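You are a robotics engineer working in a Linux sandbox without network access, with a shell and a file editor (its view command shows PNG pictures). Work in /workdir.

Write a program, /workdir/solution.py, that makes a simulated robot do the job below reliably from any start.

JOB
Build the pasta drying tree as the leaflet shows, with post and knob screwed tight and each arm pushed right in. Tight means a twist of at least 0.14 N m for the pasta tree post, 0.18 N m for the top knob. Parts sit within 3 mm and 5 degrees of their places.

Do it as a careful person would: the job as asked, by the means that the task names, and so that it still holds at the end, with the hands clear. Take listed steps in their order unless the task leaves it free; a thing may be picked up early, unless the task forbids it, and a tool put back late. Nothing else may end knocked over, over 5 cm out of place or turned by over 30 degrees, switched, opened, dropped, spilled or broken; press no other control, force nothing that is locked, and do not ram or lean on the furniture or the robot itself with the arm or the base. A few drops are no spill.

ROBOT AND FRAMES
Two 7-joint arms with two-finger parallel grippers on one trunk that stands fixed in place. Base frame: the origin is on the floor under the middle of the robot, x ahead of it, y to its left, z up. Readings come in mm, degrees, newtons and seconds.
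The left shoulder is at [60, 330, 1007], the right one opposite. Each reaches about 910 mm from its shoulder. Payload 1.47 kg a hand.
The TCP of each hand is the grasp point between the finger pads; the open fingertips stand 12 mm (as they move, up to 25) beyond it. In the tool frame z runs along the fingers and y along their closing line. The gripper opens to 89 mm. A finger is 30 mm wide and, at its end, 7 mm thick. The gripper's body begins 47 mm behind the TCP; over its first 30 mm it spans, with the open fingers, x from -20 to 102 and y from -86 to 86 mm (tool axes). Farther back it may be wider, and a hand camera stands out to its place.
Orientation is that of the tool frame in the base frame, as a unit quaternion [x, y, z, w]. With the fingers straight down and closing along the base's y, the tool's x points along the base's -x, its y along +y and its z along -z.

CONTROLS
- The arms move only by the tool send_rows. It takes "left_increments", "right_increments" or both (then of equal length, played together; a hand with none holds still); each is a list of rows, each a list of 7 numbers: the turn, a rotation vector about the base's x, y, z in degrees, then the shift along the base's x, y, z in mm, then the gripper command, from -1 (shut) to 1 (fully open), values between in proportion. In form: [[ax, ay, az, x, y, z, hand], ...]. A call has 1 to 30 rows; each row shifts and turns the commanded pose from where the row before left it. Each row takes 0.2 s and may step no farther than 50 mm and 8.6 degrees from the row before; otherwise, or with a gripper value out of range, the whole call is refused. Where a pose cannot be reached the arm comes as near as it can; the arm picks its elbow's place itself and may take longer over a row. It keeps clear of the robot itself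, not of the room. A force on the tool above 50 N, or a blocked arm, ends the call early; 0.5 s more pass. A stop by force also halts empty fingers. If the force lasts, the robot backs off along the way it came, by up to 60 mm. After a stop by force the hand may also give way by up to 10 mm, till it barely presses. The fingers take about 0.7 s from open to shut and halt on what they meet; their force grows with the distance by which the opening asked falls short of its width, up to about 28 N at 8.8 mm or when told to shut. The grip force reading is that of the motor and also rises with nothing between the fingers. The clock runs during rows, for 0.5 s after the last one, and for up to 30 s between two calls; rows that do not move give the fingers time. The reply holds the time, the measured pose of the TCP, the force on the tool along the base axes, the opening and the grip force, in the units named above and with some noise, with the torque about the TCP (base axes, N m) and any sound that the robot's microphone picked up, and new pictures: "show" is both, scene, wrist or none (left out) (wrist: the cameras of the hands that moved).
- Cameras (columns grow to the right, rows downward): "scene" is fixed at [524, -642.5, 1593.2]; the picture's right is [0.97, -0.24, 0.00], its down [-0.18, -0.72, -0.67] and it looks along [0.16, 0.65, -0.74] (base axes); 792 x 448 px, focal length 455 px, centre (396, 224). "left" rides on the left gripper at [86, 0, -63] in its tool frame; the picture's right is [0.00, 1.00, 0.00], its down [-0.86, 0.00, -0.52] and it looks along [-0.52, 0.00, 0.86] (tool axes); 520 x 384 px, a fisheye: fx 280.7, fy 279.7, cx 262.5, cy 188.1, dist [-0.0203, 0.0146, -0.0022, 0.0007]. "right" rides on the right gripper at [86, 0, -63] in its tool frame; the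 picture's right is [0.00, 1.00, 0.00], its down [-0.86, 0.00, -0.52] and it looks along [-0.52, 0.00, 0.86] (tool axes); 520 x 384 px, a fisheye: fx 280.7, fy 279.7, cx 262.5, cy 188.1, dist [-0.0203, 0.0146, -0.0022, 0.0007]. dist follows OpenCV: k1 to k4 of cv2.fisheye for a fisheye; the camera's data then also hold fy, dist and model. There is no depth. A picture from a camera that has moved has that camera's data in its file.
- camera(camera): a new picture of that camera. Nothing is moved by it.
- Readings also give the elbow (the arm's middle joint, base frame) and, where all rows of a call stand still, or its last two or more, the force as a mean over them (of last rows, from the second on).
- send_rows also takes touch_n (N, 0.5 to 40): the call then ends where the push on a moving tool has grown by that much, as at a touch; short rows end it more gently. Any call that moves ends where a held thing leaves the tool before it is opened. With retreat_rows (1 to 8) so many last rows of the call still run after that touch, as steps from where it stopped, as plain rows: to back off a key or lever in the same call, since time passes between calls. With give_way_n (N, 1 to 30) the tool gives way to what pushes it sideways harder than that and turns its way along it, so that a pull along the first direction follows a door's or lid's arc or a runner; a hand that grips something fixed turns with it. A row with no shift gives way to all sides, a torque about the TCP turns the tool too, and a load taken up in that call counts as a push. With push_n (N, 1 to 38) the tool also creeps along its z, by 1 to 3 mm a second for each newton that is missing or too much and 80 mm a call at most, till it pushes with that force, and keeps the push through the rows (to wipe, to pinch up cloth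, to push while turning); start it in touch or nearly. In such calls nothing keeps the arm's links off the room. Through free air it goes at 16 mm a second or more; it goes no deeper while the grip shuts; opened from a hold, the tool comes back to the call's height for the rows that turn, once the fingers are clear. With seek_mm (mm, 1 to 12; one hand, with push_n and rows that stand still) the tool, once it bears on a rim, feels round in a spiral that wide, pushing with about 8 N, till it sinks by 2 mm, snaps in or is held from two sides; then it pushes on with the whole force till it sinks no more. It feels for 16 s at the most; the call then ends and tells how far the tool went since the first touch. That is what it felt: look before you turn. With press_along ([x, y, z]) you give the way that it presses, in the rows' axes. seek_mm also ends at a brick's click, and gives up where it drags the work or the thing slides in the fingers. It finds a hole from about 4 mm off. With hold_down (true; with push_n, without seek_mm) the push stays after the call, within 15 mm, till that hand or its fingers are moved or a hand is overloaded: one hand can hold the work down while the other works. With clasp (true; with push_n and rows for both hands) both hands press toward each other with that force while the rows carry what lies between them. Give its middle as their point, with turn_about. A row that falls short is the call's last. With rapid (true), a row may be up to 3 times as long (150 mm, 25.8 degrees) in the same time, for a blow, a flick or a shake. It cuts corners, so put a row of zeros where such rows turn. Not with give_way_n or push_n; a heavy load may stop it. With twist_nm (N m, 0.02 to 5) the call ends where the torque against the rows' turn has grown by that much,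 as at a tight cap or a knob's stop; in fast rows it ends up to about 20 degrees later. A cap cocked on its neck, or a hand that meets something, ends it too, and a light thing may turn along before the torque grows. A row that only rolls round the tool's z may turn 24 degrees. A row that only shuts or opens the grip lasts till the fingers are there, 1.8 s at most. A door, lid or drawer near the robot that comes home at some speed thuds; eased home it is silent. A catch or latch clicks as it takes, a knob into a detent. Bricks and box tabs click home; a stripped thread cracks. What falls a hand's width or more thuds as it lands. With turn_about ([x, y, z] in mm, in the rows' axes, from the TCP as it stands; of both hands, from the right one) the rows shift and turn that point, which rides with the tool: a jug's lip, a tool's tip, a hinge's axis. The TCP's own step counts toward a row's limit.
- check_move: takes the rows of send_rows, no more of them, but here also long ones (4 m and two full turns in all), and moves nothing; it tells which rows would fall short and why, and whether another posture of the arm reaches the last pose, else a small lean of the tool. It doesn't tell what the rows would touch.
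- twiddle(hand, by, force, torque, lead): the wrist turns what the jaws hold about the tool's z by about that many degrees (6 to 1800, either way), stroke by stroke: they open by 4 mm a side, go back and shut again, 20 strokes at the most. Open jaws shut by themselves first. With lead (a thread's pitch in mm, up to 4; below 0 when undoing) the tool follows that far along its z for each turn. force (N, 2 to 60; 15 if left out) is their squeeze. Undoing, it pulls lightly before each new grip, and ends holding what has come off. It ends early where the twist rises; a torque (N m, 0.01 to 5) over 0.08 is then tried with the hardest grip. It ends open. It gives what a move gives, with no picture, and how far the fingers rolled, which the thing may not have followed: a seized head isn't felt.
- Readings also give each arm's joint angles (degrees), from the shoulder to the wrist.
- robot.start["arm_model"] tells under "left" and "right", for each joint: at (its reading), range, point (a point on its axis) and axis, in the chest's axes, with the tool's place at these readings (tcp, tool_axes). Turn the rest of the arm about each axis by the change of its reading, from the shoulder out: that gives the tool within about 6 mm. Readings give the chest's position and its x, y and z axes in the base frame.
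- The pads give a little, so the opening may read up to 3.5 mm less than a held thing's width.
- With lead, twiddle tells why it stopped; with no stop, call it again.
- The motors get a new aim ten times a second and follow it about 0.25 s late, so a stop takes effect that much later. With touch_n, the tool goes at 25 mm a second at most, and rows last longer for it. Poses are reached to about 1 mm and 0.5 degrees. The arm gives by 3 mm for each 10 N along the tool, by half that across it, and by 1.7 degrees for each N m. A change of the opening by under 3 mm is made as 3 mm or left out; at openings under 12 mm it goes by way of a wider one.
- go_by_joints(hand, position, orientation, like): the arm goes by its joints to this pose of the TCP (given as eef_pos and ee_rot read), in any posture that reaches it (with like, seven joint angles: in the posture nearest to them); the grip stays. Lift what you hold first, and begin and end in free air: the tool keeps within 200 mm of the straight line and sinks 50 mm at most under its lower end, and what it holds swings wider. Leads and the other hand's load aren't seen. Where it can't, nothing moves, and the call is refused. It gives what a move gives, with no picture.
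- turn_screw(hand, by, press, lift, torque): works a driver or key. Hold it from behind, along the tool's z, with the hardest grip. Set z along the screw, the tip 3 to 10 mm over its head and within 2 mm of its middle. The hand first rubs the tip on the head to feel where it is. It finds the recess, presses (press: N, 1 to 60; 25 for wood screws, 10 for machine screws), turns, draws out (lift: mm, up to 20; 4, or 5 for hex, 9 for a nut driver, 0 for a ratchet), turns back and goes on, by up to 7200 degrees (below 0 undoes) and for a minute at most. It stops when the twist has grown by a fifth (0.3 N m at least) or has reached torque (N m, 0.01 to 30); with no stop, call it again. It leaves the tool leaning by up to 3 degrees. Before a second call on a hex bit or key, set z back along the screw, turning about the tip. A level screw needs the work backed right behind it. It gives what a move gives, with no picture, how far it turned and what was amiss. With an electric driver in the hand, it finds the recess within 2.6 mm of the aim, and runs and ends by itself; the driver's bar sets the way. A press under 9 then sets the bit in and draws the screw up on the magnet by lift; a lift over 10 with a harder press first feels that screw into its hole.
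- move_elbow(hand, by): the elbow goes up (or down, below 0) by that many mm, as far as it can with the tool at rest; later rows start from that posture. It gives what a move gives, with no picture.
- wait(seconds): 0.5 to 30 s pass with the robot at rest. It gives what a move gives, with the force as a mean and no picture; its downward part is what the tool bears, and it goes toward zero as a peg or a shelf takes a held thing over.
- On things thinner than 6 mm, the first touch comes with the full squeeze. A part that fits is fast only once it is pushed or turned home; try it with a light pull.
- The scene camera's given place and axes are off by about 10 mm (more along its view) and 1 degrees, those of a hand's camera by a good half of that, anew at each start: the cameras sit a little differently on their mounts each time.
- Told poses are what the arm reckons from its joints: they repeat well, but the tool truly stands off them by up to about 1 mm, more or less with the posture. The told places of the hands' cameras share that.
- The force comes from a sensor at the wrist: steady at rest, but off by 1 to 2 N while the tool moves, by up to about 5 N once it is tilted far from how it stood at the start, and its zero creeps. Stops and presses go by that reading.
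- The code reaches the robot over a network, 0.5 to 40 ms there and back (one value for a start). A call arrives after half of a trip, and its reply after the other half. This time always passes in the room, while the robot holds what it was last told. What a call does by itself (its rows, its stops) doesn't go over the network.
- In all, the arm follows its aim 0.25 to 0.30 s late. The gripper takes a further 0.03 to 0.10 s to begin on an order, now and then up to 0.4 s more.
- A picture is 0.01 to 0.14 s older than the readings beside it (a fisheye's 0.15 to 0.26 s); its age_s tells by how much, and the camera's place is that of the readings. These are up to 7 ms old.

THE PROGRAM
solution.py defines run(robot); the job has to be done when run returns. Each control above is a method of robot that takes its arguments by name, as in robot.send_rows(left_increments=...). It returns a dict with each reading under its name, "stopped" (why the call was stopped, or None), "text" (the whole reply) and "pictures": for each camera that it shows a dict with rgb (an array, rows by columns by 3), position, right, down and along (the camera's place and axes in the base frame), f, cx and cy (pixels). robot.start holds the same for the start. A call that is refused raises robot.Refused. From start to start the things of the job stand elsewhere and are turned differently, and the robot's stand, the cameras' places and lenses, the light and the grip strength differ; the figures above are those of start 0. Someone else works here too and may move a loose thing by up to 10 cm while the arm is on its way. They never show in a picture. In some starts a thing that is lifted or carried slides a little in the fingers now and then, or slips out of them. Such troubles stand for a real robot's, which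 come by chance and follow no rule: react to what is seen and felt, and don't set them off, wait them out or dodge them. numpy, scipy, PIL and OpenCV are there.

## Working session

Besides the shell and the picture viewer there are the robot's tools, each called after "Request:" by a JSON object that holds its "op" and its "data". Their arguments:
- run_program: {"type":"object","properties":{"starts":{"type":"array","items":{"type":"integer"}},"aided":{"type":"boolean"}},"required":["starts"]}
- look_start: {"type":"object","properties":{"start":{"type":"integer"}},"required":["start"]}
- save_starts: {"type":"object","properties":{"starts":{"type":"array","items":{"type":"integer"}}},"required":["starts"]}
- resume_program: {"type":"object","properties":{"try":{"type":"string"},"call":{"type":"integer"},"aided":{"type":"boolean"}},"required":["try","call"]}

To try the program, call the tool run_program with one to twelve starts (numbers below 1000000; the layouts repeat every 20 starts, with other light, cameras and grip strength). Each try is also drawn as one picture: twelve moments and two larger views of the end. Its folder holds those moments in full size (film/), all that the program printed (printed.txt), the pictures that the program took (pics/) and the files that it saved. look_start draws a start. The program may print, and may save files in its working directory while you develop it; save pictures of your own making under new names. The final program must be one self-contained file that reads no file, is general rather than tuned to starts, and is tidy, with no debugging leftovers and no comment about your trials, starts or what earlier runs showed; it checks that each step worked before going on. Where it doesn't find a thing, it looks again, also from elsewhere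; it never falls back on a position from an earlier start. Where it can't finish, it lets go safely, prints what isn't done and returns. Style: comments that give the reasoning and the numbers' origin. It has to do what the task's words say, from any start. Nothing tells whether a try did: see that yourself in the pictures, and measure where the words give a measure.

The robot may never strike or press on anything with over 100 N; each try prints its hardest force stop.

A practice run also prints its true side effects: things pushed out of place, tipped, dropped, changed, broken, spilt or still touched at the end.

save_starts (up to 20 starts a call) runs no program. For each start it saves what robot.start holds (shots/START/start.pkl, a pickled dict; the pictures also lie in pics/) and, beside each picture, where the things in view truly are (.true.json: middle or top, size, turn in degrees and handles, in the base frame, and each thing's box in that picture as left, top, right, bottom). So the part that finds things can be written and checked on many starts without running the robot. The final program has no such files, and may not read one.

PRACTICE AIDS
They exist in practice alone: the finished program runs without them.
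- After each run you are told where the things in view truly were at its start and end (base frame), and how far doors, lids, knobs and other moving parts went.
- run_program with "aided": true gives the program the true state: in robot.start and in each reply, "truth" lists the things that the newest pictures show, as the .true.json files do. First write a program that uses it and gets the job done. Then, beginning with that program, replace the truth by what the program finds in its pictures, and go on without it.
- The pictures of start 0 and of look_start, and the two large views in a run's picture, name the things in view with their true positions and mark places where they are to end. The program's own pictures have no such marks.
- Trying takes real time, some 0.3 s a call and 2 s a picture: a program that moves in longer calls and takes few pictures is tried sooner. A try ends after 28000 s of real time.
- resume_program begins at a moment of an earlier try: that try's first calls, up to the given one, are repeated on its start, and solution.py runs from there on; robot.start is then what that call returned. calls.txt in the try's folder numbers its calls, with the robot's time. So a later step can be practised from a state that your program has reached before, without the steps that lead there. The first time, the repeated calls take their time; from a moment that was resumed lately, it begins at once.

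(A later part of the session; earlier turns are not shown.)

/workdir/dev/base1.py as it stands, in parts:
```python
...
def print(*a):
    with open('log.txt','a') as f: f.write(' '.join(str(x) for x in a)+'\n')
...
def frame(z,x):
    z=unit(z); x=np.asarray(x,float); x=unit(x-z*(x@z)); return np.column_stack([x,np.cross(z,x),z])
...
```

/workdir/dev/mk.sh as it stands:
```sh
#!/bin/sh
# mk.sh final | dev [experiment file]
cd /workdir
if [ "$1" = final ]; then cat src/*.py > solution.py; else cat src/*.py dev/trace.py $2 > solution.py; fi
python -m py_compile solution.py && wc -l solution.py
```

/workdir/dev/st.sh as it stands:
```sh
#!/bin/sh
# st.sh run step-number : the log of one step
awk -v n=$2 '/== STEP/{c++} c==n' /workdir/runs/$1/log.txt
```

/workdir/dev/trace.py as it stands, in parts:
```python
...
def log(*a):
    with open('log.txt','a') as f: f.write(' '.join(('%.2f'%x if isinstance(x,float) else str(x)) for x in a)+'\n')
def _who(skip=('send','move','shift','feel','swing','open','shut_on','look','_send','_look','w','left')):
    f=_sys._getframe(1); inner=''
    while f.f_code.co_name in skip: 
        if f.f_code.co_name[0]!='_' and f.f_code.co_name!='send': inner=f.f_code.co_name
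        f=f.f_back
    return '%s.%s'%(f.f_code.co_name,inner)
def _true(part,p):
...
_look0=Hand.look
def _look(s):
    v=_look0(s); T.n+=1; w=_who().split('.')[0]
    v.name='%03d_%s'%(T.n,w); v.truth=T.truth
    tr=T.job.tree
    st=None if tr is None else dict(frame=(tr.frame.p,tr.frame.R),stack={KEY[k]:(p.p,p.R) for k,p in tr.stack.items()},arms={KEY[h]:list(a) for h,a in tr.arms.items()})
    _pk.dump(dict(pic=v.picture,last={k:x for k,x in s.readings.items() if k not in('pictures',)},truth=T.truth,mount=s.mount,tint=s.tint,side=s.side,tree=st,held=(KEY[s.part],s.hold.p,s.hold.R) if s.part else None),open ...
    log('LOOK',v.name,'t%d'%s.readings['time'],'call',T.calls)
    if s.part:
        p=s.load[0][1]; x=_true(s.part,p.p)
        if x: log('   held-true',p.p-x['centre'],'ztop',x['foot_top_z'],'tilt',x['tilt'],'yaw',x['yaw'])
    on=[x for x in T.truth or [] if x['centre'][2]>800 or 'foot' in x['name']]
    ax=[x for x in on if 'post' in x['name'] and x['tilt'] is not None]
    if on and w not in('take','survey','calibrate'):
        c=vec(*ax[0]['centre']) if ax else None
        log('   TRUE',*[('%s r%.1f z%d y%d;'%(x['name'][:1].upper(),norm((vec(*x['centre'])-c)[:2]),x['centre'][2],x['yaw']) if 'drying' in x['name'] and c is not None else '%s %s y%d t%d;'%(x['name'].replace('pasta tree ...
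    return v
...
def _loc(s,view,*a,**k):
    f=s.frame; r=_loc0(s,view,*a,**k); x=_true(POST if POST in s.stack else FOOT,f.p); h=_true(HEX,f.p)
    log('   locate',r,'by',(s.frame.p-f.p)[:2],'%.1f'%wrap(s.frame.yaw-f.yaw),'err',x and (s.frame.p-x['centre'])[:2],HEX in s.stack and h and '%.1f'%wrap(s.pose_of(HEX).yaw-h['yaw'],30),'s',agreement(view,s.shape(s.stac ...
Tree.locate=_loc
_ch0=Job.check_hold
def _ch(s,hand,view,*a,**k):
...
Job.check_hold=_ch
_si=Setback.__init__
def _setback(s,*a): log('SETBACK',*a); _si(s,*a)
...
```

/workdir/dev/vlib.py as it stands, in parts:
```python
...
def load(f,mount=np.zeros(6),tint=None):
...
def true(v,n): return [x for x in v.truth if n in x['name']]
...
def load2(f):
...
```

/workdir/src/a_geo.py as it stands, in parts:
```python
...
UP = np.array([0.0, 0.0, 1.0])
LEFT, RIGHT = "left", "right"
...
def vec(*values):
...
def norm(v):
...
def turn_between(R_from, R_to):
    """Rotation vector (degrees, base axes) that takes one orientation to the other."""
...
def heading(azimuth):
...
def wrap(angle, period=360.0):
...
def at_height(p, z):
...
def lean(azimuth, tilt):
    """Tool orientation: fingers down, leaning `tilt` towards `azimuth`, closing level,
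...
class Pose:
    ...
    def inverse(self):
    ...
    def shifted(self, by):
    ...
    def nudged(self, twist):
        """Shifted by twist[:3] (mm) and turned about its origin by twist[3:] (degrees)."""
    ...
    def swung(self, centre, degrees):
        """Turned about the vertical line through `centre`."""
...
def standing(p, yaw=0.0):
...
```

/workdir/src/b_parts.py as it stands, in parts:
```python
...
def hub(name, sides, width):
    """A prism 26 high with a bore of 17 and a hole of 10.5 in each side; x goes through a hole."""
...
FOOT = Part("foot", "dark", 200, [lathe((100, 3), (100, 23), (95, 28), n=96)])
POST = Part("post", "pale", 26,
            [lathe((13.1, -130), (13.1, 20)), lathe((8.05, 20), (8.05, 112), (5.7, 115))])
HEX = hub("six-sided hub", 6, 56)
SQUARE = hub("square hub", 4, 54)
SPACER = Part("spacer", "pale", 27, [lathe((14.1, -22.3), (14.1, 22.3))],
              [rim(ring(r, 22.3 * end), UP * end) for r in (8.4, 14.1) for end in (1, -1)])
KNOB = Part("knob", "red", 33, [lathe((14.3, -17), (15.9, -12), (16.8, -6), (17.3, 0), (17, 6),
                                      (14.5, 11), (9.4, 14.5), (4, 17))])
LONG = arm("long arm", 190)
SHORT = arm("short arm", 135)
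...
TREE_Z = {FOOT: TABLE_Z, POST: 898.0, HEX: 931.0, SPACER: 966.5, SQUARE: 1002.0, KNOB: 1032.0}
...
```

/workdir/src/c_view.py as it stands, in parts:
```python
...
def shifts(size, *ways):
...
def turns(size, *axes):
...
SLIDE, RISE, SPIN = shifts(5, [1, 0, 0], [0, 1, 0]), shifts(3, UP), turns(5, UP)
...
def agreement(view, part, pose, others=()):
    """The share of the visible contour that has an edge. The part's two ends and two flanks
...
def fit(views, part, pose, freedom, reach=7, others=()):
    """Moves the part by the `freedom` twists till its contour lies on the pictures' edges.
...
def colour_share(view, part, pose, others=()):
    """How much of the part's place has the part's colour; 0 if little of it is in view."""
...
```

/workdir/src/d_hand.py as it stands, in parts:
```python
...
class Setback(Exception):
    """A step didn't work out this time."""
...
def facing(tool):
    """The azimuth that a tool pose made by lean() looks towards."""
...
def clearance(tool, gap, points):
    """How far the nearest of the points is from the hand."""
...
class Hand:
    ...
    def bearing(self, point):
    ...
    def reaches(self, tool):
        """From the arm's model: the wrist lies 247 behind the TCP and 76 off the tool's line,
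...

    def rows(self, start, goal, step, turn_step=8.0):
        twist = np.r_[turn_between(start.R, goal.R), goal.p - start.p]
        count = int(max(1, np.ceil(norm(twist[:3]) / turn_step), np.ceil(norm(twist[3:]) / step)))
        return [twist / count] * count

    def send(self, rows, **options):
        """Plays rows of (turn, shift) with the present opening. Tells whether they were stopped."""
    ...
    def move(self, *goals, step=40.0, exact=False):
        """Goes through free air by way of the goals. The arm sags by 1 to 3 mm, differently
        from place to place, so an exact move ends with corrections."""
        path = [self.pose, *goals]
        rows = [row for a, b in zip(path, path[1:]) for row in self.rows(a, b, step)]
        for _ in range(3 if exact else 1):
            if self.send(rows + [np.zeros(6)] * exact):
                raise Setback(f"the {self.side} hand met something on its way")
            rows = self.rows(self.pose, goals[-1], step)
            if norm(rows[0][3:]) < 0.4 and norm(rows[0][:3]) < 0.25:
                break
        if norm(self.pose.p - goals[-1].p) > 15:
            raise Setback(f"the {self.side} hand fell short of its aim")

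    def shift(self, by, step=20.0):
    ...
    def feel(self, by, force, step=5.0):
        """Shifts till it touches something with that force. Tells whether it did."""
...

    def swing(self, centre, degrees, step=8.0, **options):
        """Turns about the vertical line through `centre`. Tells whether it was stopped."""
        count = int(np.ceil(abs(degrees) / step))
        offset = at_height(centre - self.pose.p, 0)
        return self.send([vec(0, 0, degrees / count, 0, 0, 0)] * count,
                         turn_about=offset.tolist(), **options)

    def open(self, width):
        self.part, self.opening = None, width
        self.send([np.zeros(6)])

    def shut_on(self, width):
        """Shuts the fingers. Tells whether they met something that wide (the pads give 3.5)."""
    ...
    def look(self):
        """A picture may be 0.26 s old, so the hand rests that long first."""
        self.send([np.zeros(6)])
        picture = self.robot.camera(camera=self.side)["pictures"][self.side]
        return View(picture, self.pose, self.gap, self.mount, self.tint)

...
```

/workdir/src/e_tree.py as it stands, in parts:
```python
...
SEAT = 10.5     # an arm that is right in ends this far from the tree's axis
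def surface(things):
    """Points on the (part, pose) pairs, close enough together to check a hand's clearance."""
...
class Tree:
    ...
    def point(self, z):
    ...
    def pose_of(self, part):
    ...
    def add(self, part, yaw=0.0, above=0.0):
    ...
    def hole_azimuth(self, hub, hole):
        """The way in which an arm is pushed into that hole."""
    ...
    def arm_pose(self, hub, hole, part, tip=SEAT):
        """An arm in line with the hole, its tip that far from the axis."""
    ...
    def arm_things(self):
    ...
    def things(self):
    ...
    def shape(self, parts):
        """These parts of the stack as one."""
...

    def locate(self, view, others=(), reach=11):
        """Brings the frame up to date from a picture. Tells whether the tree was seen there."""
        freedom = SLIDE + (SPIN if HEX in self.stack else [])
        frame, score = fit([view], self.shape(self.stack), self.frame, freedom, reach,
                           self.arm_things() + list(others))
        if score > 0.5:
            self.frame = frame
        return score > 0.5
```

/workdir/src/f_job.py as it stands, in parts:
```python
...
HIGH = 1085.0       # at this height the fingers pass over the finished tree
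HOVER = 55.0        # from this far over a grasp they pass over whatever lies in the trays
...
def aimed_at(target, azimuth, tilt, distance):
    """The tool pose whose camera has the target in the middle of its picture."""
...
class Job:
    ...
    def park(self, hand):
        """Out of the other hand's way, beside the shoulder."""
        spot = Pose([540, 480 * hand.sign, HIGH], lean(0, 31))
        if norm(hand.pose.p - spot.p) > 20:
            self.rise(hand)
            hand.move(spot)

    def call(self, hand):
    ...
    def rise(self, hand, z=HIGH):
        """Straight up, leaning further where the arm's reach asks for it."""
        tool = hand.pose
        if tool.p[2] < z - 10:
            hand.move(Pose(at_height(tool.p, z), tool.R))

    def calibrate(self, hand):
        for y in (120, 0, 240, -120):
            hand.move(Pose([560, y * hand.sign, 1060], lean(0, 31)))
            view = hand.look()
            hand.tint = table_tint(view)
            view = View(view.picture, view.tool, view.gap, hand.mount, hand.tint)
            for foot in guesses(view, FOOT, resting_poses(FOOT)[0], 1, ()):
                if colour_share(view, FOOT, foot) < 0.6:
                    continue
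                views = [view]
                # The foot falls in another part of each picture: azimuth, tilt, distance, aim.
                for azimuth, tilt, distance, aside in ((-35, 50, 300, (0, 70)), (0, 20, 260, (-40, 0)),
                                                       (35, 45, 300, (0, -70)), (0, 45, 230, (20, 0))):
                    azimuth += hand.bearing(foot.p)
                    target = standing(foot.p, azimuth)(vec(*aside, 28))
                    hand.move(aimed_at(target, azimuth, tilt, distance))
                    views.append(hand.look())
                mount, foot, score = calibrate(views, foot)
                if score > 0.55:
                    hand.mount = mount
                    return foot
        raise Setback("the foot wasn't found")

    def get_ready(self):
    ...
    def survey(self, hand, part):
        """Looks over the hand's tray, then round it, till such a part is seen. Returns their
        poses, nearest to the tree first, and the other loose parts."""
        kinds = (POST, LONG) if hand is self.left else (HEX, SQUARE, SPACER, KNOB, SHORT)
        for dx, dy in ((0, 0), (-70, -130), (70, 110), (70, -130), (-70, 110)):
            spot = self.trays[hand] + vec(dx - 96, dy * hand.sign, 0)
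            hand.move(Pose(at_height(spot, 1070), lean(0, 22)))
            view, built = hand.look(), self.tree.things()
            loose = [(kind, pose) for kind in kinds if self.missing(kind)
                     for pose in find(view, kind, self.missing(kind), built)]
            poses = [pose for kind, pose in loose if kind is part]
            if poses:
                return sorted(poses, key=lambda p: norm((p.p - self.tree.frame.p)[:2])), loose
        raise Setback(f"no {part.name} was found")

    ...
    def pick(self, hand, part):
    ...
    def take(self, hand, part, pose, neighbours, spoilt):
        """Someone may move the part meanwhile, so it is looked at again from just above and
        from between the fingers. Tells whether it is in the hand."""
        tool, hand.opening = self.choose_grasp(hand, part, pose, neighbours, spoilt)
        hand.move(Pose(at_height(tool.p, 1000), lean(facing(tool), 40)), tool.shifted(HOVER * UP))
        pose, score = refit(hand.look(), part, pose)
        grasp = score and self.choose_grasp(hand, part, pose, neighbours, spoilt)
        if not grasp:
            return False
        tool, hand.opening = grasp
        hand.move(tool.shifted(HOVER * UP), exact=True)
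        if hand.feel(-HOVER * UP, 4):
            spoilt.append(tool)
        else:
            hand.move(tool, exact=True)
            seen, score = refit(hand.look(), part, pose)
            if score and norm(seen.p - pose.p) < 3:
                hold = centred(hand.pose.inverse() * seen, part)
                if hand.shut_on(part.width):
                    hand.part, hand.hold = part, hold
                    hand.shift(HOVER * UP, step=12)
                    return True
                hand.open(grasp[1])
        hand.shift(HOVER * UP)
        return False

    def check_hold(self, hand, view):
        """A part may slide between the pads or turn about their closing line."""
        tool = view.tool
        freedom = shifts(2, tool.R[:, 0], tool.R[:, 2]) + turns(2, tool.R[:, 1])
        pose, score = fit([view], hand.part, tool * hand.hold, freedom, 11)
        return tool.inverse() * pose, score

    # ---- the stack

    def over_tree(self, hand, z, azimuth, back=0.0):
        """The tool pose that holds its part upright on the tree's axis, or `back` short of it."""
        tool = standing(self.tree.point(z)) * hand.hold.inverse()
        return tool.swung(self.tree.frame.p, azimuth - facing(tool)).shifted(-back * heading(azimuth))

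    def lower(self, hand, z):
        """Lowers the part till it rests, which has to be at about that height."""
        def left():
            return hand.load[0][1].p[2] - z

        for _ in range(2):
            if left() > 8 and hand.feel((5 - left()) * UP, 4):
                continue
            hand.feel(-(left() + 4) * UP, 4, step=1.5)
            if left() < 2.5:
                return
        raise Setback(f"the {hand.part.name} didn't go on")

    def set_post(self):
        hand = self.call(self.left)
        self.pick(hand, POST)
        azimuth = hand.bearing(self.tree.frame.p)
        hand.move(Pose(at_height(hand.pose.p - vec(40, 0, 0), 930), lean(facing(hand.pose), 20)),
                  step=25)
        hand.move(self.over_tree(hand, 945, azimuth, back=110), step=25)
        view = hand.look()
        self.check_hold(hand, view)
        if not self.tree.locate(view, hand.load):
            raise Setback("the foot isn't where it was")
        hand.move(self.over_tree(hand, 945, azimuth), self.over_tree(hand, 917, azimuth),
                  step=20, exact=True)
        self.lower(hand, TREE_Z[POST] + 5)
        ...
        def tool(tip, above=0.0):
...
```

View /workdir/v/a.png

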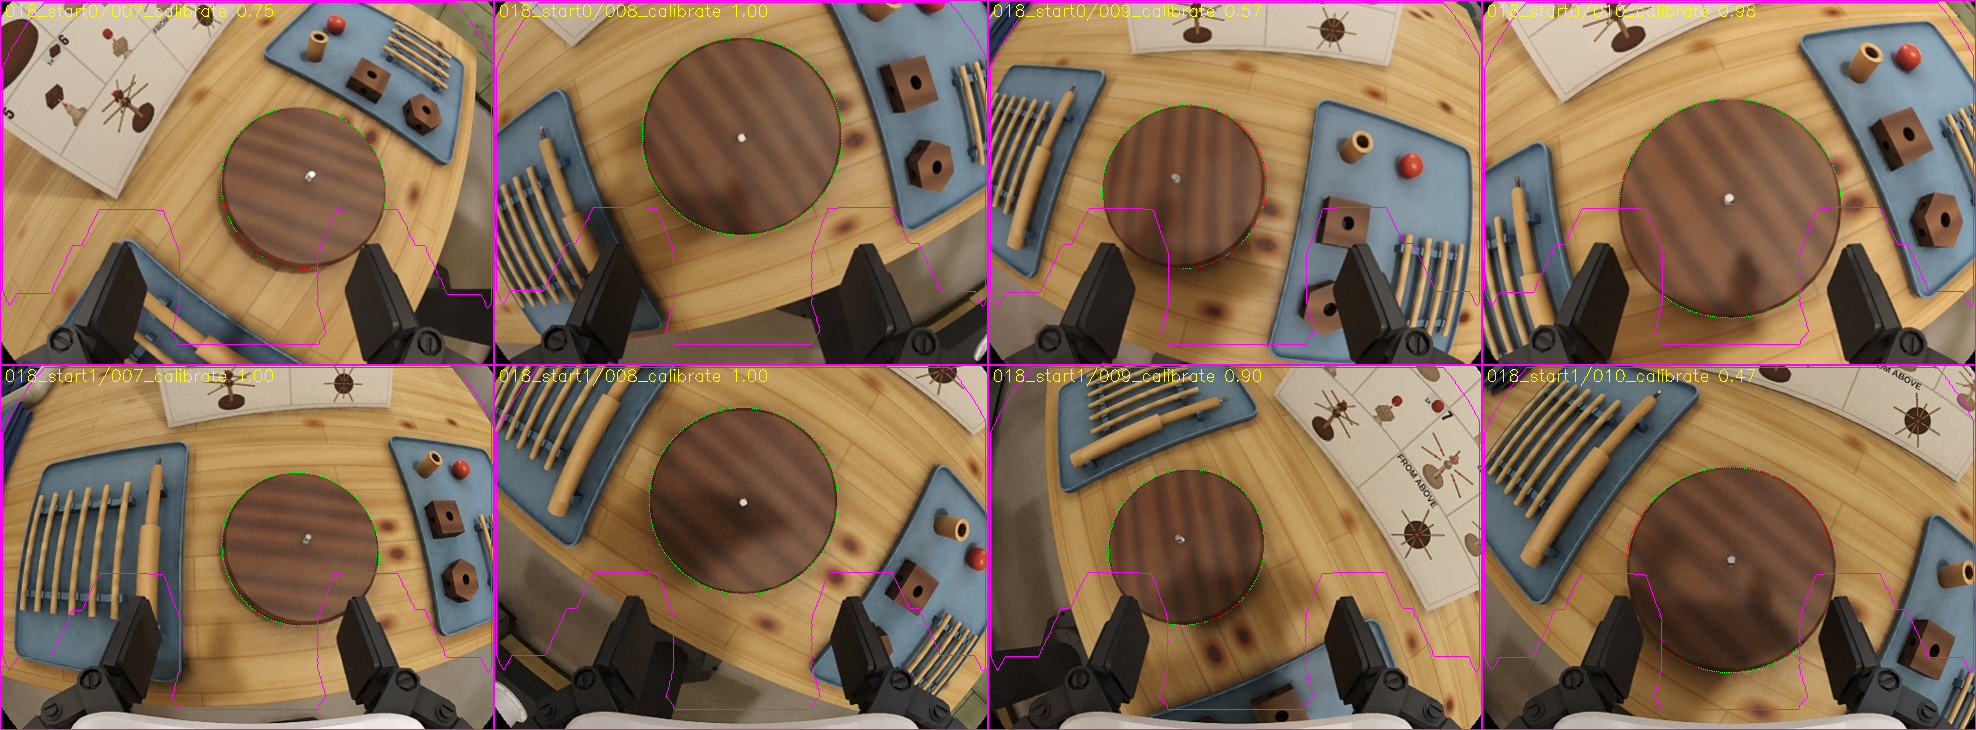

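```bash
cd /workdir && python - <<'E'
exec(open('dev/vlib.py').read())
for f in ('018_start1/078','018_start1/079','018_start1/080','018_start0/068','018_start0/069'):
    v=load2('runs/'+f); 
    print(f,v.tool.p,v.last['left_joint angles'],(v.tool.inverse()*v.told).p,v.picture.get('age_s'))
    t=v.tree; t.locate(v,v.load); x=true(v,'six')[0]
    out=[t.frame.p[:2]-x['centre'][:2]]
    for parts in ([HEX],[FOOT],[HEX,SPACER,SQUARE,POST]):
        p,s=fit([v],t.shape(parts),t.frame,SLIDE+SPIN,7,v.load+[(q,t.pose_of(q)) for q in t.stack if q not in parts]); out+=[p.p[:2]-x['centre'][:2],round(s,2)]
    p,s=fit([v],*v.load[0],shifts(2,v.load[0][1].axis,np.cross(UP,v.load[0][1].axis))+turns(1,UP),7); out+=[v.load[0][1].inverse()(p(vec(0,0,95)))-vec(0,0,95),s]
    print('   ',*out)
E
tail -12 runs/018_start1/calls.txt | cut -c1-200; dev/st.sh 018_start1 9 | grep -E "refit|move|feel" | cut -c1-140 | head -12
```

```text
018_start1/078 [592.  104.5 945.1] [12.1, 7.1, 2.7, 128.4, -73.4, -2.1, 70.5] [ 86.56   0.24 -63.11] 0.171
    [ 2.83 -0.74] [ 2.83 -0.7 ] 0.83 [ 2.6  -0.55] 0.94 [ 2.84 -0.75] 0.82 [-0.   -0.25  0.4 ] 0.9576719576719575
018_start1/079 [616.3 113.5 944.7] [-19.2, 12.4, 33.9, 129.6, -42.9, -4.9, 29.5] [ 86.15   0.23 -63.29] 0.169
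    [ 0.53 -0.48] [ 0.5 -0.5] 0.92 [ 0.59 -0.25] 1.0 [ 0.5  -0.55] 0.8 [-0.   -0.31  0.27] 1.0
018_start1/080 [618.6 112.3 944.8] [-18.2, 12.7, 33.1, 129.0, -43.1, -4.7, 29.7] [ 86.36   0.01 -63.04] 0.173
    [ 0.41 -0.22] [ 0.37 -0.23] 0.93 [0.53 0.01] 1.0 [ 0.37 -0.27] 0.74 [-0.   -0.11 -0.51] 0.9741935483870967
018_start0/068 [551.6  76.3 944.7] [-8.7, 2.3, 32.6, 131.8, -79.4, 9.9, 88.2] [ 86.35   0.04 -63.03] 0.2
    [ 0.71 -0.58] [ 0.76 -0.47] 0.9 [ 0.01 -1.3 ] 0.97 [ 0.79 -0.5 ] 0.88 [-0.    0.14 -0.95] 0.9446153846153846
018_start0/069 [570.5  91.  944.5] [-11.8, 5.5, 29.8, 129.9, -81.4, 1.7, 78.9] [ 86.25   0.12 -63.23] 0.214
    [ 1.12 -0.8 ] [ 1.17 -0.68] 0.99 [ 0.41 -1.45] 0.99 [ 1.24 -0.63] 0.93 [ 0.    0.26 -0.98] 0.9917948717948717
698 1116.0 s send_rows
699 1120.1 s send_rows
700 1120.8 s send_rows
701 1120.9 s camera
702 1122.5 s send_rows
703 1123.4 s send_rows
704 1124.3 s send_rows
705 1125.1 s send_rows
706 1125.1 s camera
707 1126.5 s send_rows
708 1127.2 s send_rows
709 1127.2 s camera
   survey.move l t1100 [ 628.4  370.8 1071.4] az-0.0 F [-0.7  0.9  0. ] Tz-0.05 g46.8 J 2 0 -7 106 2 50 -6 
   take.move l t1104 [737.1 298.5 829.7] az-1.9 F [-0.5  0.6  0.8] Tz-0.08 g23.5 J 4 36 -1 114 3 -16 -1 
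   refit long arm s 1.00 moved [0.4 0.6 0. ] err [-0.6  0.1  0. ]
   take.move l t1106 [737.4 298.9 829.2] az-2.4 F [-0.3  1.   0.2] Tz-0.10 g23.5 J 2 36 0 114 2 -16 -1 
   take.move l t1107 [737.4 299.4 829.5] az-2.0 F [-0.4  1.   0.5] Tz-0.11 g23.5 J 3 36 0 114 2 -15 -1 
   take.feel l t1109 [737.9 299.2 774.9] az-2.0 F [-0.7  0.9  0.6] Tz-0.10 g23.5 J 3 44 0 112 2 -21 -1 
   take.move l t1110 [737.7 299.2 774.9] az-2.0 F [-0.5  0.8  0.5] Tz-0.08 g23.5 J 3 44 0 112 2 -21 -1 
   take.move l t1111 [736.3 298.7 773.7] az-2.4 F [-0.3  0.8  0.5] Tz-0.10 g23.5 J 1 44 1 112 1 -21 -1 
   take.move l t1112 [737.6 299.4 774.8] az-2.5 F [-0.4  1.   0.5] Tz-0.10 g23.5 J 2 44 0 112 1 -21 -1 
   refit long arm s 1.00 moved [-0.  -0.3  0. ] err [-0.6 -0.1  0. ]
   add_arm.move l t1120 [590.7 103.7 943.2] az-18.3 F [-1.   0.8 -1.7] Tz-0.06 g9.5 J 12 7 3 128 -72 -2 69 
   add_arm.move l t1122 [615.5 114.4 944.9] az-25.4 F [-0.4  0.5  0.2] Tz-0.03 g9.5 J -18 12 33 129 -42 -5 30 
```

```bash
cd /workdir && python - <<'E'
exec(open('dev/vlib.py').read())
import json
F=[]
for s in range(20):
    T=json.load(open(glob.glob(f'shots/{s}/pics/*scene.true.json')[0]))
    if isinstance(T,dict): T=T.get('things',T)
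    F.append([x['centre'] for x in T if 'foot' in x['name']][0])
H=[Hand(None,s,{}) for s in (LEFT,RIGHT)]
for z in (1000,1047):
  for t in (30,40,45,50):
    print(z,t,[max(sum(h.reaches(Pose(at_height(f,z),lean(h.bearing(vec(*f))+a,t))) for a in range(-80,81,4))*4-4 for h in H) for f in F])
print([f[:2] for f in F])
E
for n in 4 5 6 7; do dev/st.sh 018_start1 $n | grep -vE "take.move|survey|LOOK|rise|park" | sed 's/ J .*STOP/ STOP/; s/ J [-0-9 ]*$//' | cut -c1-150 | grep -v TRUE; done
```

```text
1000 30 [np.int64(152), np.int64(128), np.int64(144), np.int64(144), np.int64(152), np.int64(160), np.int64(128), np.int64(144), np.int64(160), np.int64(136), np.int64(160), np.int64(160), np.int64(136), np.int64(144), np.int64(160), np.int64(120), np.int64(128), np.int64(144), np.int64(144), np.int64(144)]
1000 40 [np.int64(160), np.int64(136), np.int64(152), np.int64(152), np.int64(160), np.int64(160), np.int64(136), np.int64(152), np.int64(160), np.int64(144), np.int64(160), np.int64(160), np.int64(144), np.int64(152), np.int64(160), np.int64(136), np.int64(144), np.int64(152), np.int64(152), np.int64(152)]
1000 45 [np.int64(160), np.int64(144), np.int64(152), np.int64(152), np.int64(160), np.int64(160), np.int64(144), np.int64(152), np.int64(160), np.int64(144), np.int64(160), np.int64(160), np.int64(144), np.int64(152), np.int64(160), np.int64(136), np.int64(144), np.int64(152), np.int64(152), np.int64(152)]
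1000 50 [np.int64(160), np.int64(144), np.int64(160), np.int64(152), np.int64(160), np.int64(160), np.int64(144), np.int64(152), np.int64(160), np.int64(152), np.int64(160), np.int64(160), np.int64(152), np.int64(152), np.int64(160), np.int64(144), np.int64(144), np.int64(152), np.int64(152), np.int64(152)]
1047 30 [np.int64(136), np.int64(112), np.int64(128), np.int64(128), np.int64(136), np.int64(160), np.int64(112), np.int64(128), np.int64(160), np.int64(120), np.int64(152), np.int64(152), np.int64(120), np.int64(128), np.int64(144), np.int64(104), np.int64(112), np.int64(128), np.int64(128), np.int64(128)]
1047 40 [np.int64(152), np.int64(128), np.int64(144), np.int64(144), np.int64(144), np.int64(160), np.int64(128), np.int64(144), np.int64(160), np.int64(136), np.int64(160), np.int64(160), np.int64(136), np.int64(136), np.int64(152), np.int64(128), np.int64(128), np.int64(136), np.int64(144), np.int64(136)]
1047 45 [np.int64(152), np.int64(136), np.int64(144), np.int64(144), np.int64(152), np.int64(160), np.int64(136), np.int64(144), np.int64(160), np.int64(136), np.int64(160), np.int64(160), np.int64(136), np.int64(144), np.int64(160), np.int64(128), np.int64(136), np.int64(144), np.int64(144), np.int64(144)]
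1047 50 [np.int64(152), np.int64(136), np.int64(152), np.int64(152), np.int64(152), np.int64(160), np.int64(136), np.int64(144), np.int64(160), np.int64(144), np.int64(160), np.int64(160), np.int64(144), np.int64(144), np.int64(160), np.int64(136), np.int64(136), np.int64(144), np.int64(152), np.int64(144)]
[[699.0, 87.0], [724.0, 62.0], [689.0, 38.0], [691.0, 39.0], [705.0, 92.0], [648.0, 33.0], [733.0, -90.0], [681.0, -13.0], [641.0, 103.0], [716.0, 64.0], [667.0, 53.0], [666.0, 52.0], [711.0, -57.0], [719.0, 98.0], [679.0, 59.0], [723.0, 46.0], [720.0, 64.0], [725.0, 115.0], [702.0, 62.0], [724.0, 106.0]]
== STEP thread six-sided hub call 274 t 432.60
   find six-sided hub 1 [0.6]
   find square hub 1 [0.3]
   find spacer 1 [0.8]
   find knob 1 [0.8]
   find short arm 4 [1.2 0.5 1.1 0.4]
   refit six-sided hub s 1.00 moved [ 0.9 -0.7  0. ] err [ 0.7 -0.1  0. ]
   take.feel r t449 [ 647.  -181.   772.1] az0.4 F [-2.1  0.2  0.4] Tz-0.03 g80.1
   refit six-sided hub s 0.77 moved [0.2 0.1 0. ] err [ 0.9 -0.   0. ]
   take.shut_on r t455 [ 646.9 -181.3  772.7] az0.3 F [-2.1  0.1  0.3] Tz-0.04 g56.0
   take.shift r t456 [ 646.5 -181.3  827.9] az0.3 F [-2.3  0.  -0.2] Tz-0.01 g56.0
   thread.move r t460 [ 665.2   24.4 1064.6] az30.1 F [-2.2  0.7  0.8] Tz-0.17 g56.0
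   held-true [ 0.1 -0.4 -0.2] ztop [1036.0, 1062.0] tilt 0 yaw -60.00
   hold six-sided hub d [-0.1 -0.1  1.5] pitch 1.1 s 0.83
   locate True by [-0.3 -1.1] 0.0 err [-0.4 -1.1] False s 0.89
   thread.move r t462 [ 724.5   58.8 1064.2] az30.5 F [-2.4  0.5  1. ] Tz-0.17 g56.0
   thread.move r t463 [ 724.3   58.7 1065.5] az30.5 F [-2.5  0.5  0.8] Tz-0.18 g56.0
   thread.move r t464 [ 724.4   59.8 1064.3] az30.6 F [-2.5  0.5  0.8] Tz-0.18 g56.0
   lower.feel r t469 [725.5  59.7 951.8] az30.6 F [-2.3  0.6  1.2] Tz-0.17 g56.0
   lower.feel r t471 [725.   59.9 947.2] az30.6 F [-2.4  0.5  2.4] Tz-0.18 g56.0 STOP stopped in row 7 (right hand): the force on the tool changed
   thread.open r t472 [725.   59.9 947.1] az30.6 F [-2.4  0.5  1.6] Tz-0.17 g76.4
== STEP thread spacer call 302 t 474.00
   find square hub 1 [0.7]
   find spacer 1 [1.3]
   find knob 1 [1.4]
   find short arm 4 [1.5 0.7 1.  1.6]
   refit spacer s 0.94 moved [0.3 0.3 0. ] err [ 0.5 -0.9  0.3]
   take.feel r t486 [ 841.2 -179.9  778. ] az10.9 F [-2.6  0.3  0.9] Tz-0.08 g51.5
   refit spacer s 0.97 moved [ 0. -0.  0.] err [ 0.5 -0.9  0.3]
   take.shut_on r t489 [ 841.4 -179.9  779.6] az10.9 F [-2.8  0.2  2.9] Tz-0.08 g27.2
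   take.shift r t491 [ 841.2 -180.4  833.7] az10.9 F [-2.4  0.   0.6] Tz-0.06 g27.2
   thread.move r t495 [ 664.    24.3 1069.9] az30.2 F [-2.7  0.4  1.3] Tz-0.18 g27.2
   held-true [-0.3  0.2  1.3] ztop [1035.0, 1080.0] tilt 0 yaw -70.00
   hold spacer d [ 0.1  0.1 -0.8] pitch -0.2 s 0.86
   locate True by [0.8 0.3] 1.2 err [ 0.4 -0.8] 0.8 s 0.76
   thread.move r t497 [ 725.4   59.1 1069.6] az30.3 F [-2.5  0.4  1.3] Tz-0.16 g27.2
   thread.move r t498 [ 725.2   59.1 1071. ] az30.3 F [-2.5  0.3  1.4] Tz-0.15 g27.2
   thread.move r t499 [ 725.2   59.1 1070.3] az30.2 F [-2.7  0.5  1.5] Tz-0.18 g27.2
   lower.feel r t503 [725.2  58.9 982.6] az30.4 F [-2.3  0.4  1.7] Tz-0.15 g27.2
   lower.feel r t505 [725.4  58.8 979.7] az30.3 F [-2.6  0.4  2.3] Tz-0.17 g27.2 STOP stopped in row 6 (right hand): the force on the tool changed
   thread.open r t506 [725.3  58.8 979.5] az30.3 F [-2.5  0.4  1.8] Tz-0.17 g47.3
== STEP thread square hub call 325 t 507.50
   find square hub 1 [0.4]
   find knob 1 [1.]
   find short arm 4 [1.1 0.3 1.  0.7]
   refit square hub s 1.00 moved [ 0.3 -0.4  0. ] err [ 0.6 -0.5  0. ]
   take.feel r t520 [ 747.7 -180.4  773.8] az0.4 F [-2.5  0.3  0.5] Tz-0.04 g78.1
   refit square hub s 0.75 moved [ 0.5 -0.2  0. ] err [ 1.2 -0.7  0. ]
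   take.shut_on r t525 [ 746.5 -181.   772.5] az0.2 F [-2.5  0.1  0.5] Tz-0.03 g54.0
   take.shift r t527 [ 746.3 -180.9  827.5] az0.4 F [-2.5  0.3  0.2] Tz-0.04 g54.0
   thread.move r t530 [ 665.6   21.9 1064.7] az31.7 F [-2.4  0.2  1.2] Tz-0.16 g54.0
   held-true [ 0.1 -0.3 -0.5] ztop [1036.0, 1063.0] tilt 0 yaw -59.00
   hold square hub d [-0.3 -0.2  2. ] pitch 1.6 s 0.81
   locate True by [ 0.  -0.3] -4.3 err [ 0.5 -1.1] -3.5 s 0.70
   thread.move r t532 [ 725.1   58.6 1064.1] az32.0 F [-2.4  0.6  1.2] Tz-0.18 g54.0
   thread.move r t533 [ 725.1   58.6 1065.3] az32.0 F [-2.3  0.6  1.3] Tz-0.17 g54.0
   thread.move r t534 [ 725.3   58.4 1064. ] az31.5 F [-2.3  0.7  1.1] Tz-0.18 g54.0
   lower.feel r t536 [ 725.2   58.8 1022.8] az31.5 F [-2.5  0.6  1.3] Tz-0.18 g54.0
   lower.feel r t539 [ 725.1   58.5 1017.7] az31.5 F [-2.2  0.9  2.4] Tz-0.18 g54.0 STOP stopped in row 7 (right hand): the force on the tool changed
   thread.open r t540 [ 725.1   58.5 1017.5] az31.5 F [-2.4  0.4  1.7] Tz-0.16 g74.5
== STEP thread knob call 352 t 540.90
   find knob 1 [1.3]
   find short arm 4 [1.3 0.6 1.4 0.5]
   refit knob s 1.00 moved [-0.5  0.4  0. ] err [-0.1 -0.8  0. ]
   take.feel r t555 [ 842.  -269.9  776.5] az4.7 F [-2.1  0.   0.9] Tz-0.03 g57.7
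   refit knob s 0.79 moved [ 0.5 -0.4  0. ] err [ 0.4 -1.2  0. ]
   take.shut_on r t560 [ 842.1 -269.5  775.9] az4.2 F [-2.1 -0.2  1. ] Tz-0.03 g33.6
   take.shift r t561 [ 841.3 -269.4  830.6] az4.1 F [-2.3  0.1  0.6] Tz-0.04 g33.6
   thread.move r t566 [ 666.2   22.7 1066.8] az30.4 F [-1.9  0.5  1. ] Tz-0.14 g33.6
   held-true [0.7 0.1 0.2] ztop [1035.0, 1069.0] tilt 0 yaw -63.00
   hold knob d [0.  0.  2.3] pitch -3.2 s 0.92
   locate True by [-0.  -0.3] -0.4 err [ 0.5 -1.3] -3.9 s 0.85
   thread.move r t568 [ 725.2   59.1 1067.7] az30.1 F [-2.4  0.6  1.1] Tz-0.17 g33.6
   thread.move r t569 [ 725.2   57.9 1068.1] az30.5 F [-2.5  0.7  1.2] Tz-0.18 g33.6
   thread.move r t570 [ 725.6   58.9 1068.1] az30.3 F [-2.5  0.6  1.1] Tz-0.18 g33.6
   lower.feel r t571 [ 725.5   58.9 1057.6] az30.3 F [-2.5  0.7  1.2] Tz-0.18 g33.6
   lower.feel r t573 [ 725.2   59.2 1052.8] az30.3 F [-2.4  0.9  2. ] Tz-0.16 g33.6 STOP stopped in row 6 (right hand): the force on the tool changed
   thread.open r t574 [ 725.2   59.2 1052.7] az30.2 F [-2.5  0.7  1.5] Tz-0.18 g52.9
```

```bash
cd /workdir && python - <<'E'
s=open('src/d_hand.py').read()
s=s.replace('''        """A picture may be 0.26 s old, so the hand rests that long first."""
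        self.send([np.zeros(6)])
        picture''','''        """A picture may be 0.26 s older than its readings, so the hand has to be at rest."""
        for _ in range(4):
            before = self.pose
            self.send([np.zeros(6)])
            if norm(self.pose.p - before.p) < 0.6:
                break
        picture''')
s=s.replace('''    def rows(self, start''','''    def within_reach(self, tool):
        """The pose, drawn level towards the shoulder as far as that takes."""
        way = -heading(self.bearing(tool.p))
        return tool.shifted(way * next((d for d in range(0, 300, 5)
                                        if self.reaches(tool.shifted(way * d))), 0))

    def rows(self, start''')
s=s.replace('''            if norm(rows[0][3:]) < 0.4 and norm(rows[0][:3]) < 0.25:''','''            if norm(rows[0][3:]) < 0.6 and norm(rows[0][:3]) < 0.35:''')
s=s.replace('''    def swing(self, centre, degrees, step=8.0, **options):
        """Turns about the vertical line through `centre`. Tells whether it was stopped."""
        count = int(np.ceil(abs(degrees) / step))
        offset = at_height(centre - self.pose.p, 0)
        return self.send([vec(0, 0, degrees / count, 0, 0, 0)] * count,
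                         turn_about=offset.tolist(), **options)
''','''    def swing(self, centre, degrees, step=8.0, **options):
        """Turns about the vertical line through `centre`. Tells whether it was stopped."""
        count = int(np.ceil(abs(degrees) / step))
        for done in range(0, count, 30):
            offset = at_height(centre - self.pose.p, 0)
            rows = [vec(0, 0, degrees / count, 0, 0, 0)] * min(30, count - done)
            if self.send(rows, turn_about=offset.tolist(), **options):
                return True
        return False
''')
open('src/d_hand.py','w').write(s)

s=open('src/e_tree.py').read()
a=s.index('    def locate(')
s=s[:a]+'''    def locate(self, view, others=(), spin=False, reach=11):
        """Brings the frame up to date from a picture; its turn only with `spin`, which needs
        a good view of a hub. Tells whether the tree was seen there."""
        freedom = SLIDE + (SPIN if spin and HEX in self.stack else [])
        frame, score = fit([view], self.shape(self.stack), self.frame, freedom, reach,
                           self.arm_things() + list(others))
        if score > 0.5:
            self.frame = frame
        return score > 0.5

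    def measure(self, view, part, freedom):
        """Fits one part of the stack by itself. Returns its pose and its agreement."""
        pose = self.pose_of(part)
        others = [(other, place) for other, place in self.things() if other is not part]
        pose, score = fit([view], part, pose, freedom, 7, others)
        return pose, score * (colour_share(view, part, pose, others) > 0.5)


'''
open('src/e_tree.py','w').write(s)

s=open('src/f_job.py').read()
s=s.replace('''        """Straight up, leaning further where the arm's reach asks for it."""
        tool = hand.pose
        if tool.p[2] < z - 10:
            hand.move(Pose(at_height(tool.p, z), tool.R))
''','''        """Straight up, or towards the shoulder where the arm's reach asks for it."""
        tool = hand.pose
        if tool.p[2] < z - 10:
            hand.move(hand.within_reach(Pose(at_height(tool.p, z), tool.R)), step=30)
''')
s=s.replace("if score > 0.55:\n                    hand.mount","if score > 0.3:     # lower if the foot was moved between the pictures\n                    hand.mount")
s=s.replace("hand.move(Pose(at_height(tool.p, 1000), lean(facing(tool), 40)), tool.shifted(HOVER * UP))",
 "hand.move(hand.within_reach(Pose(at_height(tool.p, 1000), lean(facing(tool), 40))),\n                  tool.shifted(HOVER * UP))")
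a=s.index('    def check_hold(')
s=s[:a]+'''    def check_hold(self, hand, view):
        """A part may slide between the pads or turn about their closing line. One picture tells
        that to about 2.5 mm and degrees, so smaller changes are taken as none."""
        tool = view.tool
        freedom = shifts(2, tool.R[:, 0], tool.R[:, 2])
        if hand.part is not KNOB:       # too round to show a tilt
            freedom += turns(2, tool.R[:, 1])
        pose, score = fit([view], hand.part, tool * hand.hold, freedom, 11)
        hold = tool.inverse() * pose
        if score > 0.6 and (norm(hold.p - hand.hold.p) > 3.5
                            or norm(turn_between(hold.R, hand.hold.R)) > 2.5):
            hand.hold = hold

    def sight_tree(self, hand, spin=False):
        """Looks at the tree, and at what the hand holds, from where the hand is."""
        view = hand.look()
        if hand.part:
            self.check_hold(hand, view)
        if not self.tree.locate(view, hand.load, spin):
            raise Setback("the tree isn't where it was")
        return view

    # ---- the stack

    def over_tree(self, hand, z, azimuth, back=0.0):
        """The tool pose that holds its part upright on the tree's axis, or `back` short of it."""
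        tool = standing(self.tree.point(z)) * hand.hold.inverse()
        return tool.swung(self.tree.frame.p, azimuth - facing(tool)).shifted(-back * heading(azimuth))

    def lower(self, hand, z):
        """Lowers the part till it rests, which has to be at about that height."""
        def left():
            return hand.load[0][1].p[2] - z

        for _ in range(2):
            if left() > 8 and hand.feel((5 - left()) * UP, 4):
                continue
            hand.feel(-(left() + 4) * UP, 4, step=1.5)
            if left() < 2.5:
                return
        raise Setback(f"the {hand.part.name} didn't go on")

    def inspect(self, hand, part):
        """Looks at a part of the stack from 45 degrees above. Returns by how much it stands
        over its final height, or None if it isn't there."""
        tree = self.tree
        spot = tree.point(TREE_Z[HEX if part is POST else min(part, SPACER, key=TREE_Z.get)])
        self.rise(hand)
        hand.move(aimed_at(spot, hand.bearing(spot), 70, 230))
        view = self.sight_tree(hand, spin=True)
        pose, score = tree.measure(view, part, SLIDE + RISE + (SPIN if part.sides else []))
        if score < 0.5:
            return None
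        if part is SQUARE:
            tree.add(part, pose.yaw)
        return pose.p[2] - TREE_Z[part]

    def set_post(self):
        hand = self.call(self.left)
        self.pick(hand, POST)
        azimuth = hand.bearing(self.tree.frame.p)
        hand.move(Pose(at_height(hand.pose.p - vec(40, 0, 0), 930), lean(facing(hand.pose), 20)),
                  step=25)
        hand.move(self.over_tree(hand, 945, azimuth, back=110), step=25)
        self.sight_tree(hand)
        hand.move(self.over_tree(hand, 945, azimuth), self.over_tree(hand, 917, azimuth),
                  step=20, exact=True)
        self.lower(hand, TREE_Z[POST] + 5)
        hand.open(60)
        self.tree.add(POST, above=5)
        hand.shift(-70 * heading(azimuth))
        self.inspect(hand, POST)

    def thread(self, part):
        """Puts a hub, the spacer or the knob on the post."""
        hand = self.call(self.right)
        self.pick(hand, part)
        z = TREE_Z[POST] + 130 - part.low + 8       # the post's stud ends 130 over its middle
        azimuth = hand.bearing(self.tree.frame.p)
        if part is SQUARE:      # two of its faces lie along two of the six-sided hub's
            yaw = (self.over_tree(hand, z, azimuth) * hand.hold).yaw
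            azimuth += wrap(self.tree.pose_of(HEX).yaw - yaw, 30)
        stand_off = self.over_tree(hand, z, azimuth, back=70)
        self.rise(hand, stand_off.p[2] + 10)
        hand.move(stand_off, step=30)
        self.sight_tree(hand)
        hand.move(self.over_tree(hand, z, azimuth), step=20, exact=True)
        above = 6 if part is KNOB else 0
        self.lower(hand, TREE_Z[part] + above)
        yaw = hand.load[0][1].yaw
        hand.open(part.width + 20)
        self.tree.add(part, yaw, above)
        self.inspect(hand, part)

    def stroke(self, hand, width, degrees, step, twist):
        """Grips, turns clockwise and lets go. Tells whether the twist grew by that much.
        The arm keeps to the axis only within 2 mm, which is 3 N and nearly tips the tree;
        2.5 mm of downward press, about 10 N, keeps the foot flat and in its place."""
        if not hand.shut_on(width):
            raise Setback("the fingers missed what they were to turn")
        hand.send([vec(0, 0, 0, 0, 0, -2.5)])
        stopped = hand.swing(self.tree.frame.p, -degrees, step, twist_nm=twist)
        hand.send([vec(0, 0, 0, 0, 0, 2.5)])
        hand.open(width + 14)
        return stopped

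    def screw(self, part, turns_needed, twist):
        """Turns the post or the knob clockwise, stroke by stroke, till it takes that twist."""
        z, width = (1000, 16) if part is POST else (TREE_Z[KNOB] + 15, KNOB.width)

        def at(azimuth, height):
            return Pose(self.tree.point(height), lean(azimuth, 35))

        def span(hand):
            ahead = hand.bearing(self.tree.frame.p)
            return [ahead + a for a in range(-60, 61, 4) if hand.reaches(at(ahead + a, z + 6))]

        hand = self.call(max((self.right, self.left), key=lambda h: len(span(h))))
        start, sweep = span(hand)[-1], np.ptp(span(hand))
        middle = start - sweep / 2
        self.rise(hand)
        hand.opening = width + 20
        hand.move(at(middle, HIGH).shifted(-60 * heading(middle)))
        self.sight_tree(hand)
        hand.move(at(middle, HIGH), at(middle, z + 6), step=20)
        turned = 0.0
        for count in range(int(360 * (turns_needed + 3) / sweep)):
            above = max(0.0, 1 - turned / 360 / turns_needed) * (5 if part is POST else 6)
            self.tree.add(part, above=above)
            hand.move(at(start, z + above), exact=True)
            stopped = self.stroke(hand, width, sweep, 8.0, 0.12)
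            turned += wrap(start - facing(hand.pose) - 90) + 90
            if stopped or count % 3 == 0:
                hand.move(at(middle, z + above))
                self.sight_tree(hand)
            if stopped:
                hand.move(at(middle, z + above), exact=True)
                if self.stroke(hand, width, sweep / 2, 1.0, twist):
                    self.tree.add(part)
                    self.inspect(hand, part)
                    return
        raise Setback(f"the {part.name} didn't get tight")

    # ---- the arms

    def push_in(self, hand, hub, hole):
        """Feels the held arm into the hole. It slides in freely from within about 1 mm, more from
        above, where it can dip between the pads. The tree stands no more than 4 N."""
        tree, part, face = self.tree, hand.part, hub.width / 2
        way = heading(tree.hole_azimuth(hub, hole))
        side = np.cross(UP, way)

        def tip():
            return (tree.pose_of(hub).p - hand.load[0][1].p) @ way - part.length / 2

        for aside, above in ((0, 1.2), (0, 2.6), (0, 0), (1.3, 1.5), (-1.3, 1.5), (0, 4), (0, -1.4),
                             (1.3, 3.5), (-1.3, 3.5), (1.3, 0), (-1.3, 0), (2.5, 1.5), (-2.5, 1.5)):
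            start = tree.arm_pose(hub, hole, part, face + 4).shifted(aside * side + above * UP)
            hand.move(start * hand.hold.inverse(), step=10, exact=True)
            for _ in range(3):
                hand.feel(way * (tip() - SEAT + 4), 3, step=1.5)
                if not SEAT + 2 < tip() < face - 4:     # else it is in the hole and rubs
                    break
            if tip() < SEAT + 2:
                return
            hand.shift(-way * (face + 4 - tip()), step=5)
        raise Setback(f"a {part.name} didn't go in")

    def add_arm(self, hand, hub, part):
        tree, period = self.tree, 360 / hub.sides
        self.pick(self.call(hand), part)
        # The hand works within one period of holes about its shoulder's direction.
        azimuth = hand.bearing(tree.frame.p) + period / 2
        free = [hole for hole in range(hub.sides) if hole not in tree.arms[hub]]
        hole = min(free, key=lambda h: abs(wrap(tree.hole_azimuth(hub, h) - azimuth + period / 2 - 8)))

        def tool(tip, above=0.0):
            return tree.arm_pose(hub, hole, part, tip).shifted(above * UP) * hand.hold.inverse()

        self.rise(hand, tool(95, 45).p[2] + 10)
        hand.move(tool(95, 45), tool(hub.width / 2 + 15), step=30)
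        self.sight_tree(hand, spin=True)
        self.push_in(hand, hub, hole)
        tree.arms[hub][hole] = part
        free.remove(hole)
        if free:        # the arm serves as a handle to bring the next hole round
            by = min((tree.hole_azimuth(hub, h) - azimuth + 10) % 360 - 10 for h in free)
            hand.swing(tree.frame.p, -by - 3, step=4)
            tree.frame = tree.frame.swung(tree.frame.p, -by)
            hand.feel(heading(facing(hand.pose)) * 5, 3, step=1)
        hand.open(24)
        tool, way = hand.pose, heading(facing(hand.pose))
        hand.move(tool.shifted(40 * UP),
                  Pose(tool.p + 60 * UP - way * (part.length / 2), lean(facing(tool), 55)))
        view = self.sight_tree(hand, spin=True)

    def build(self):
        self.get_ready()
        self.set_post()
        self.screw(POST, 4, 0.16)
        for part in (HEX, SPACER, SQUARE, KNOB):
            self.thread(part)
        self.screw(KNOB, 6, 0.25)
        for _ in range(6):
            self.add_arm(self.left, HEX, LONG)
        for _ in range(4):
            self.add_arm(self.right, SQUARE, SHORT)
        for hand in (self.left, self.right):
            self.park(hand)


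def run(robot):
    try:
        Job(robot).build()
    except Setback as trouble:
        print("Not finished:", trouble)
'''
s=s.replace("            hand.move(Pose(at_height(spot, 1070), lean(0, 22)))","            self.rise(hand)\n            hand.move(Pose(at_height(spot, 1070), lean(0, 22)))")
open('src/f_job.py','w').write(s)

s=open('dev/trace.py').read()
a=s.index('_ch0=Job.check_hold'); b=s.index('_si=Setback')
s=s[:a]+'''_fit0=fit
def fit(views,part,pose,*a,**k):
    p,s=_fit0(views,part,pose,*a,**k); w=_sys._getframe(1).f_code.co_name
    if w=='check_hold': log('   hold',part.name,'d',p.p-pose.p,'pitch %.1f'%(turn_between(pose.R,p.R)@views[0].tool.R[:,1]),'s',s)
    if w=='measure':
        x=_true(part,p.p); log('   measure',part.name,'d',p.p-pose.p,'%.1f'%wrap(p.yaw-pose.yaw),'err',x and p.p-x['centre'],'s',s)
    return p,s
_mv0=Hand.move
def _move(s,*goals,**k):
    tr=T.job.tree
    if tr is not None and len(tr.stack)>1:
        P=surface(tr.things()); path=[s.pose,*goals]; c=[]
        for a,b in zip(path,path[1:]):
            t=np.r_[b.p-a.p,turn_between(a.R,b.R)]
            c+=[clearance(a.nudged(t*u),max(s.opening,s.gap),P) for u in np.linspace(0,1,8)]
        if min(c)<min(c[0],c[-1],15)-1: log('   NEAR',_who(),np.array(c))
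    if not all(s.reaches(g) for g in goals): log('   FAR',_who(),goals[-1].p)
    return _mv0(s,*goals,**k)
Hand.move=_move
'''+s[b:]
s=s.replace("'_look','w','left'","'_look','_move','w','left'").replace("s.arm_things()+list(a[0] if a else ())","s.arm_things()+list(a[0] if a else ())")
s=s.replace("v=_look0(s); T.n+=1; w=_who().split('.')[0]","v=_look0(s); T.n+=1; w=_who(('look','_look','sight_tree','w')).split('.')[0]")
open('dev/trace.py','w').write(s)
E
dev/mk.sh dev
```

```text
1276 solution.py
```

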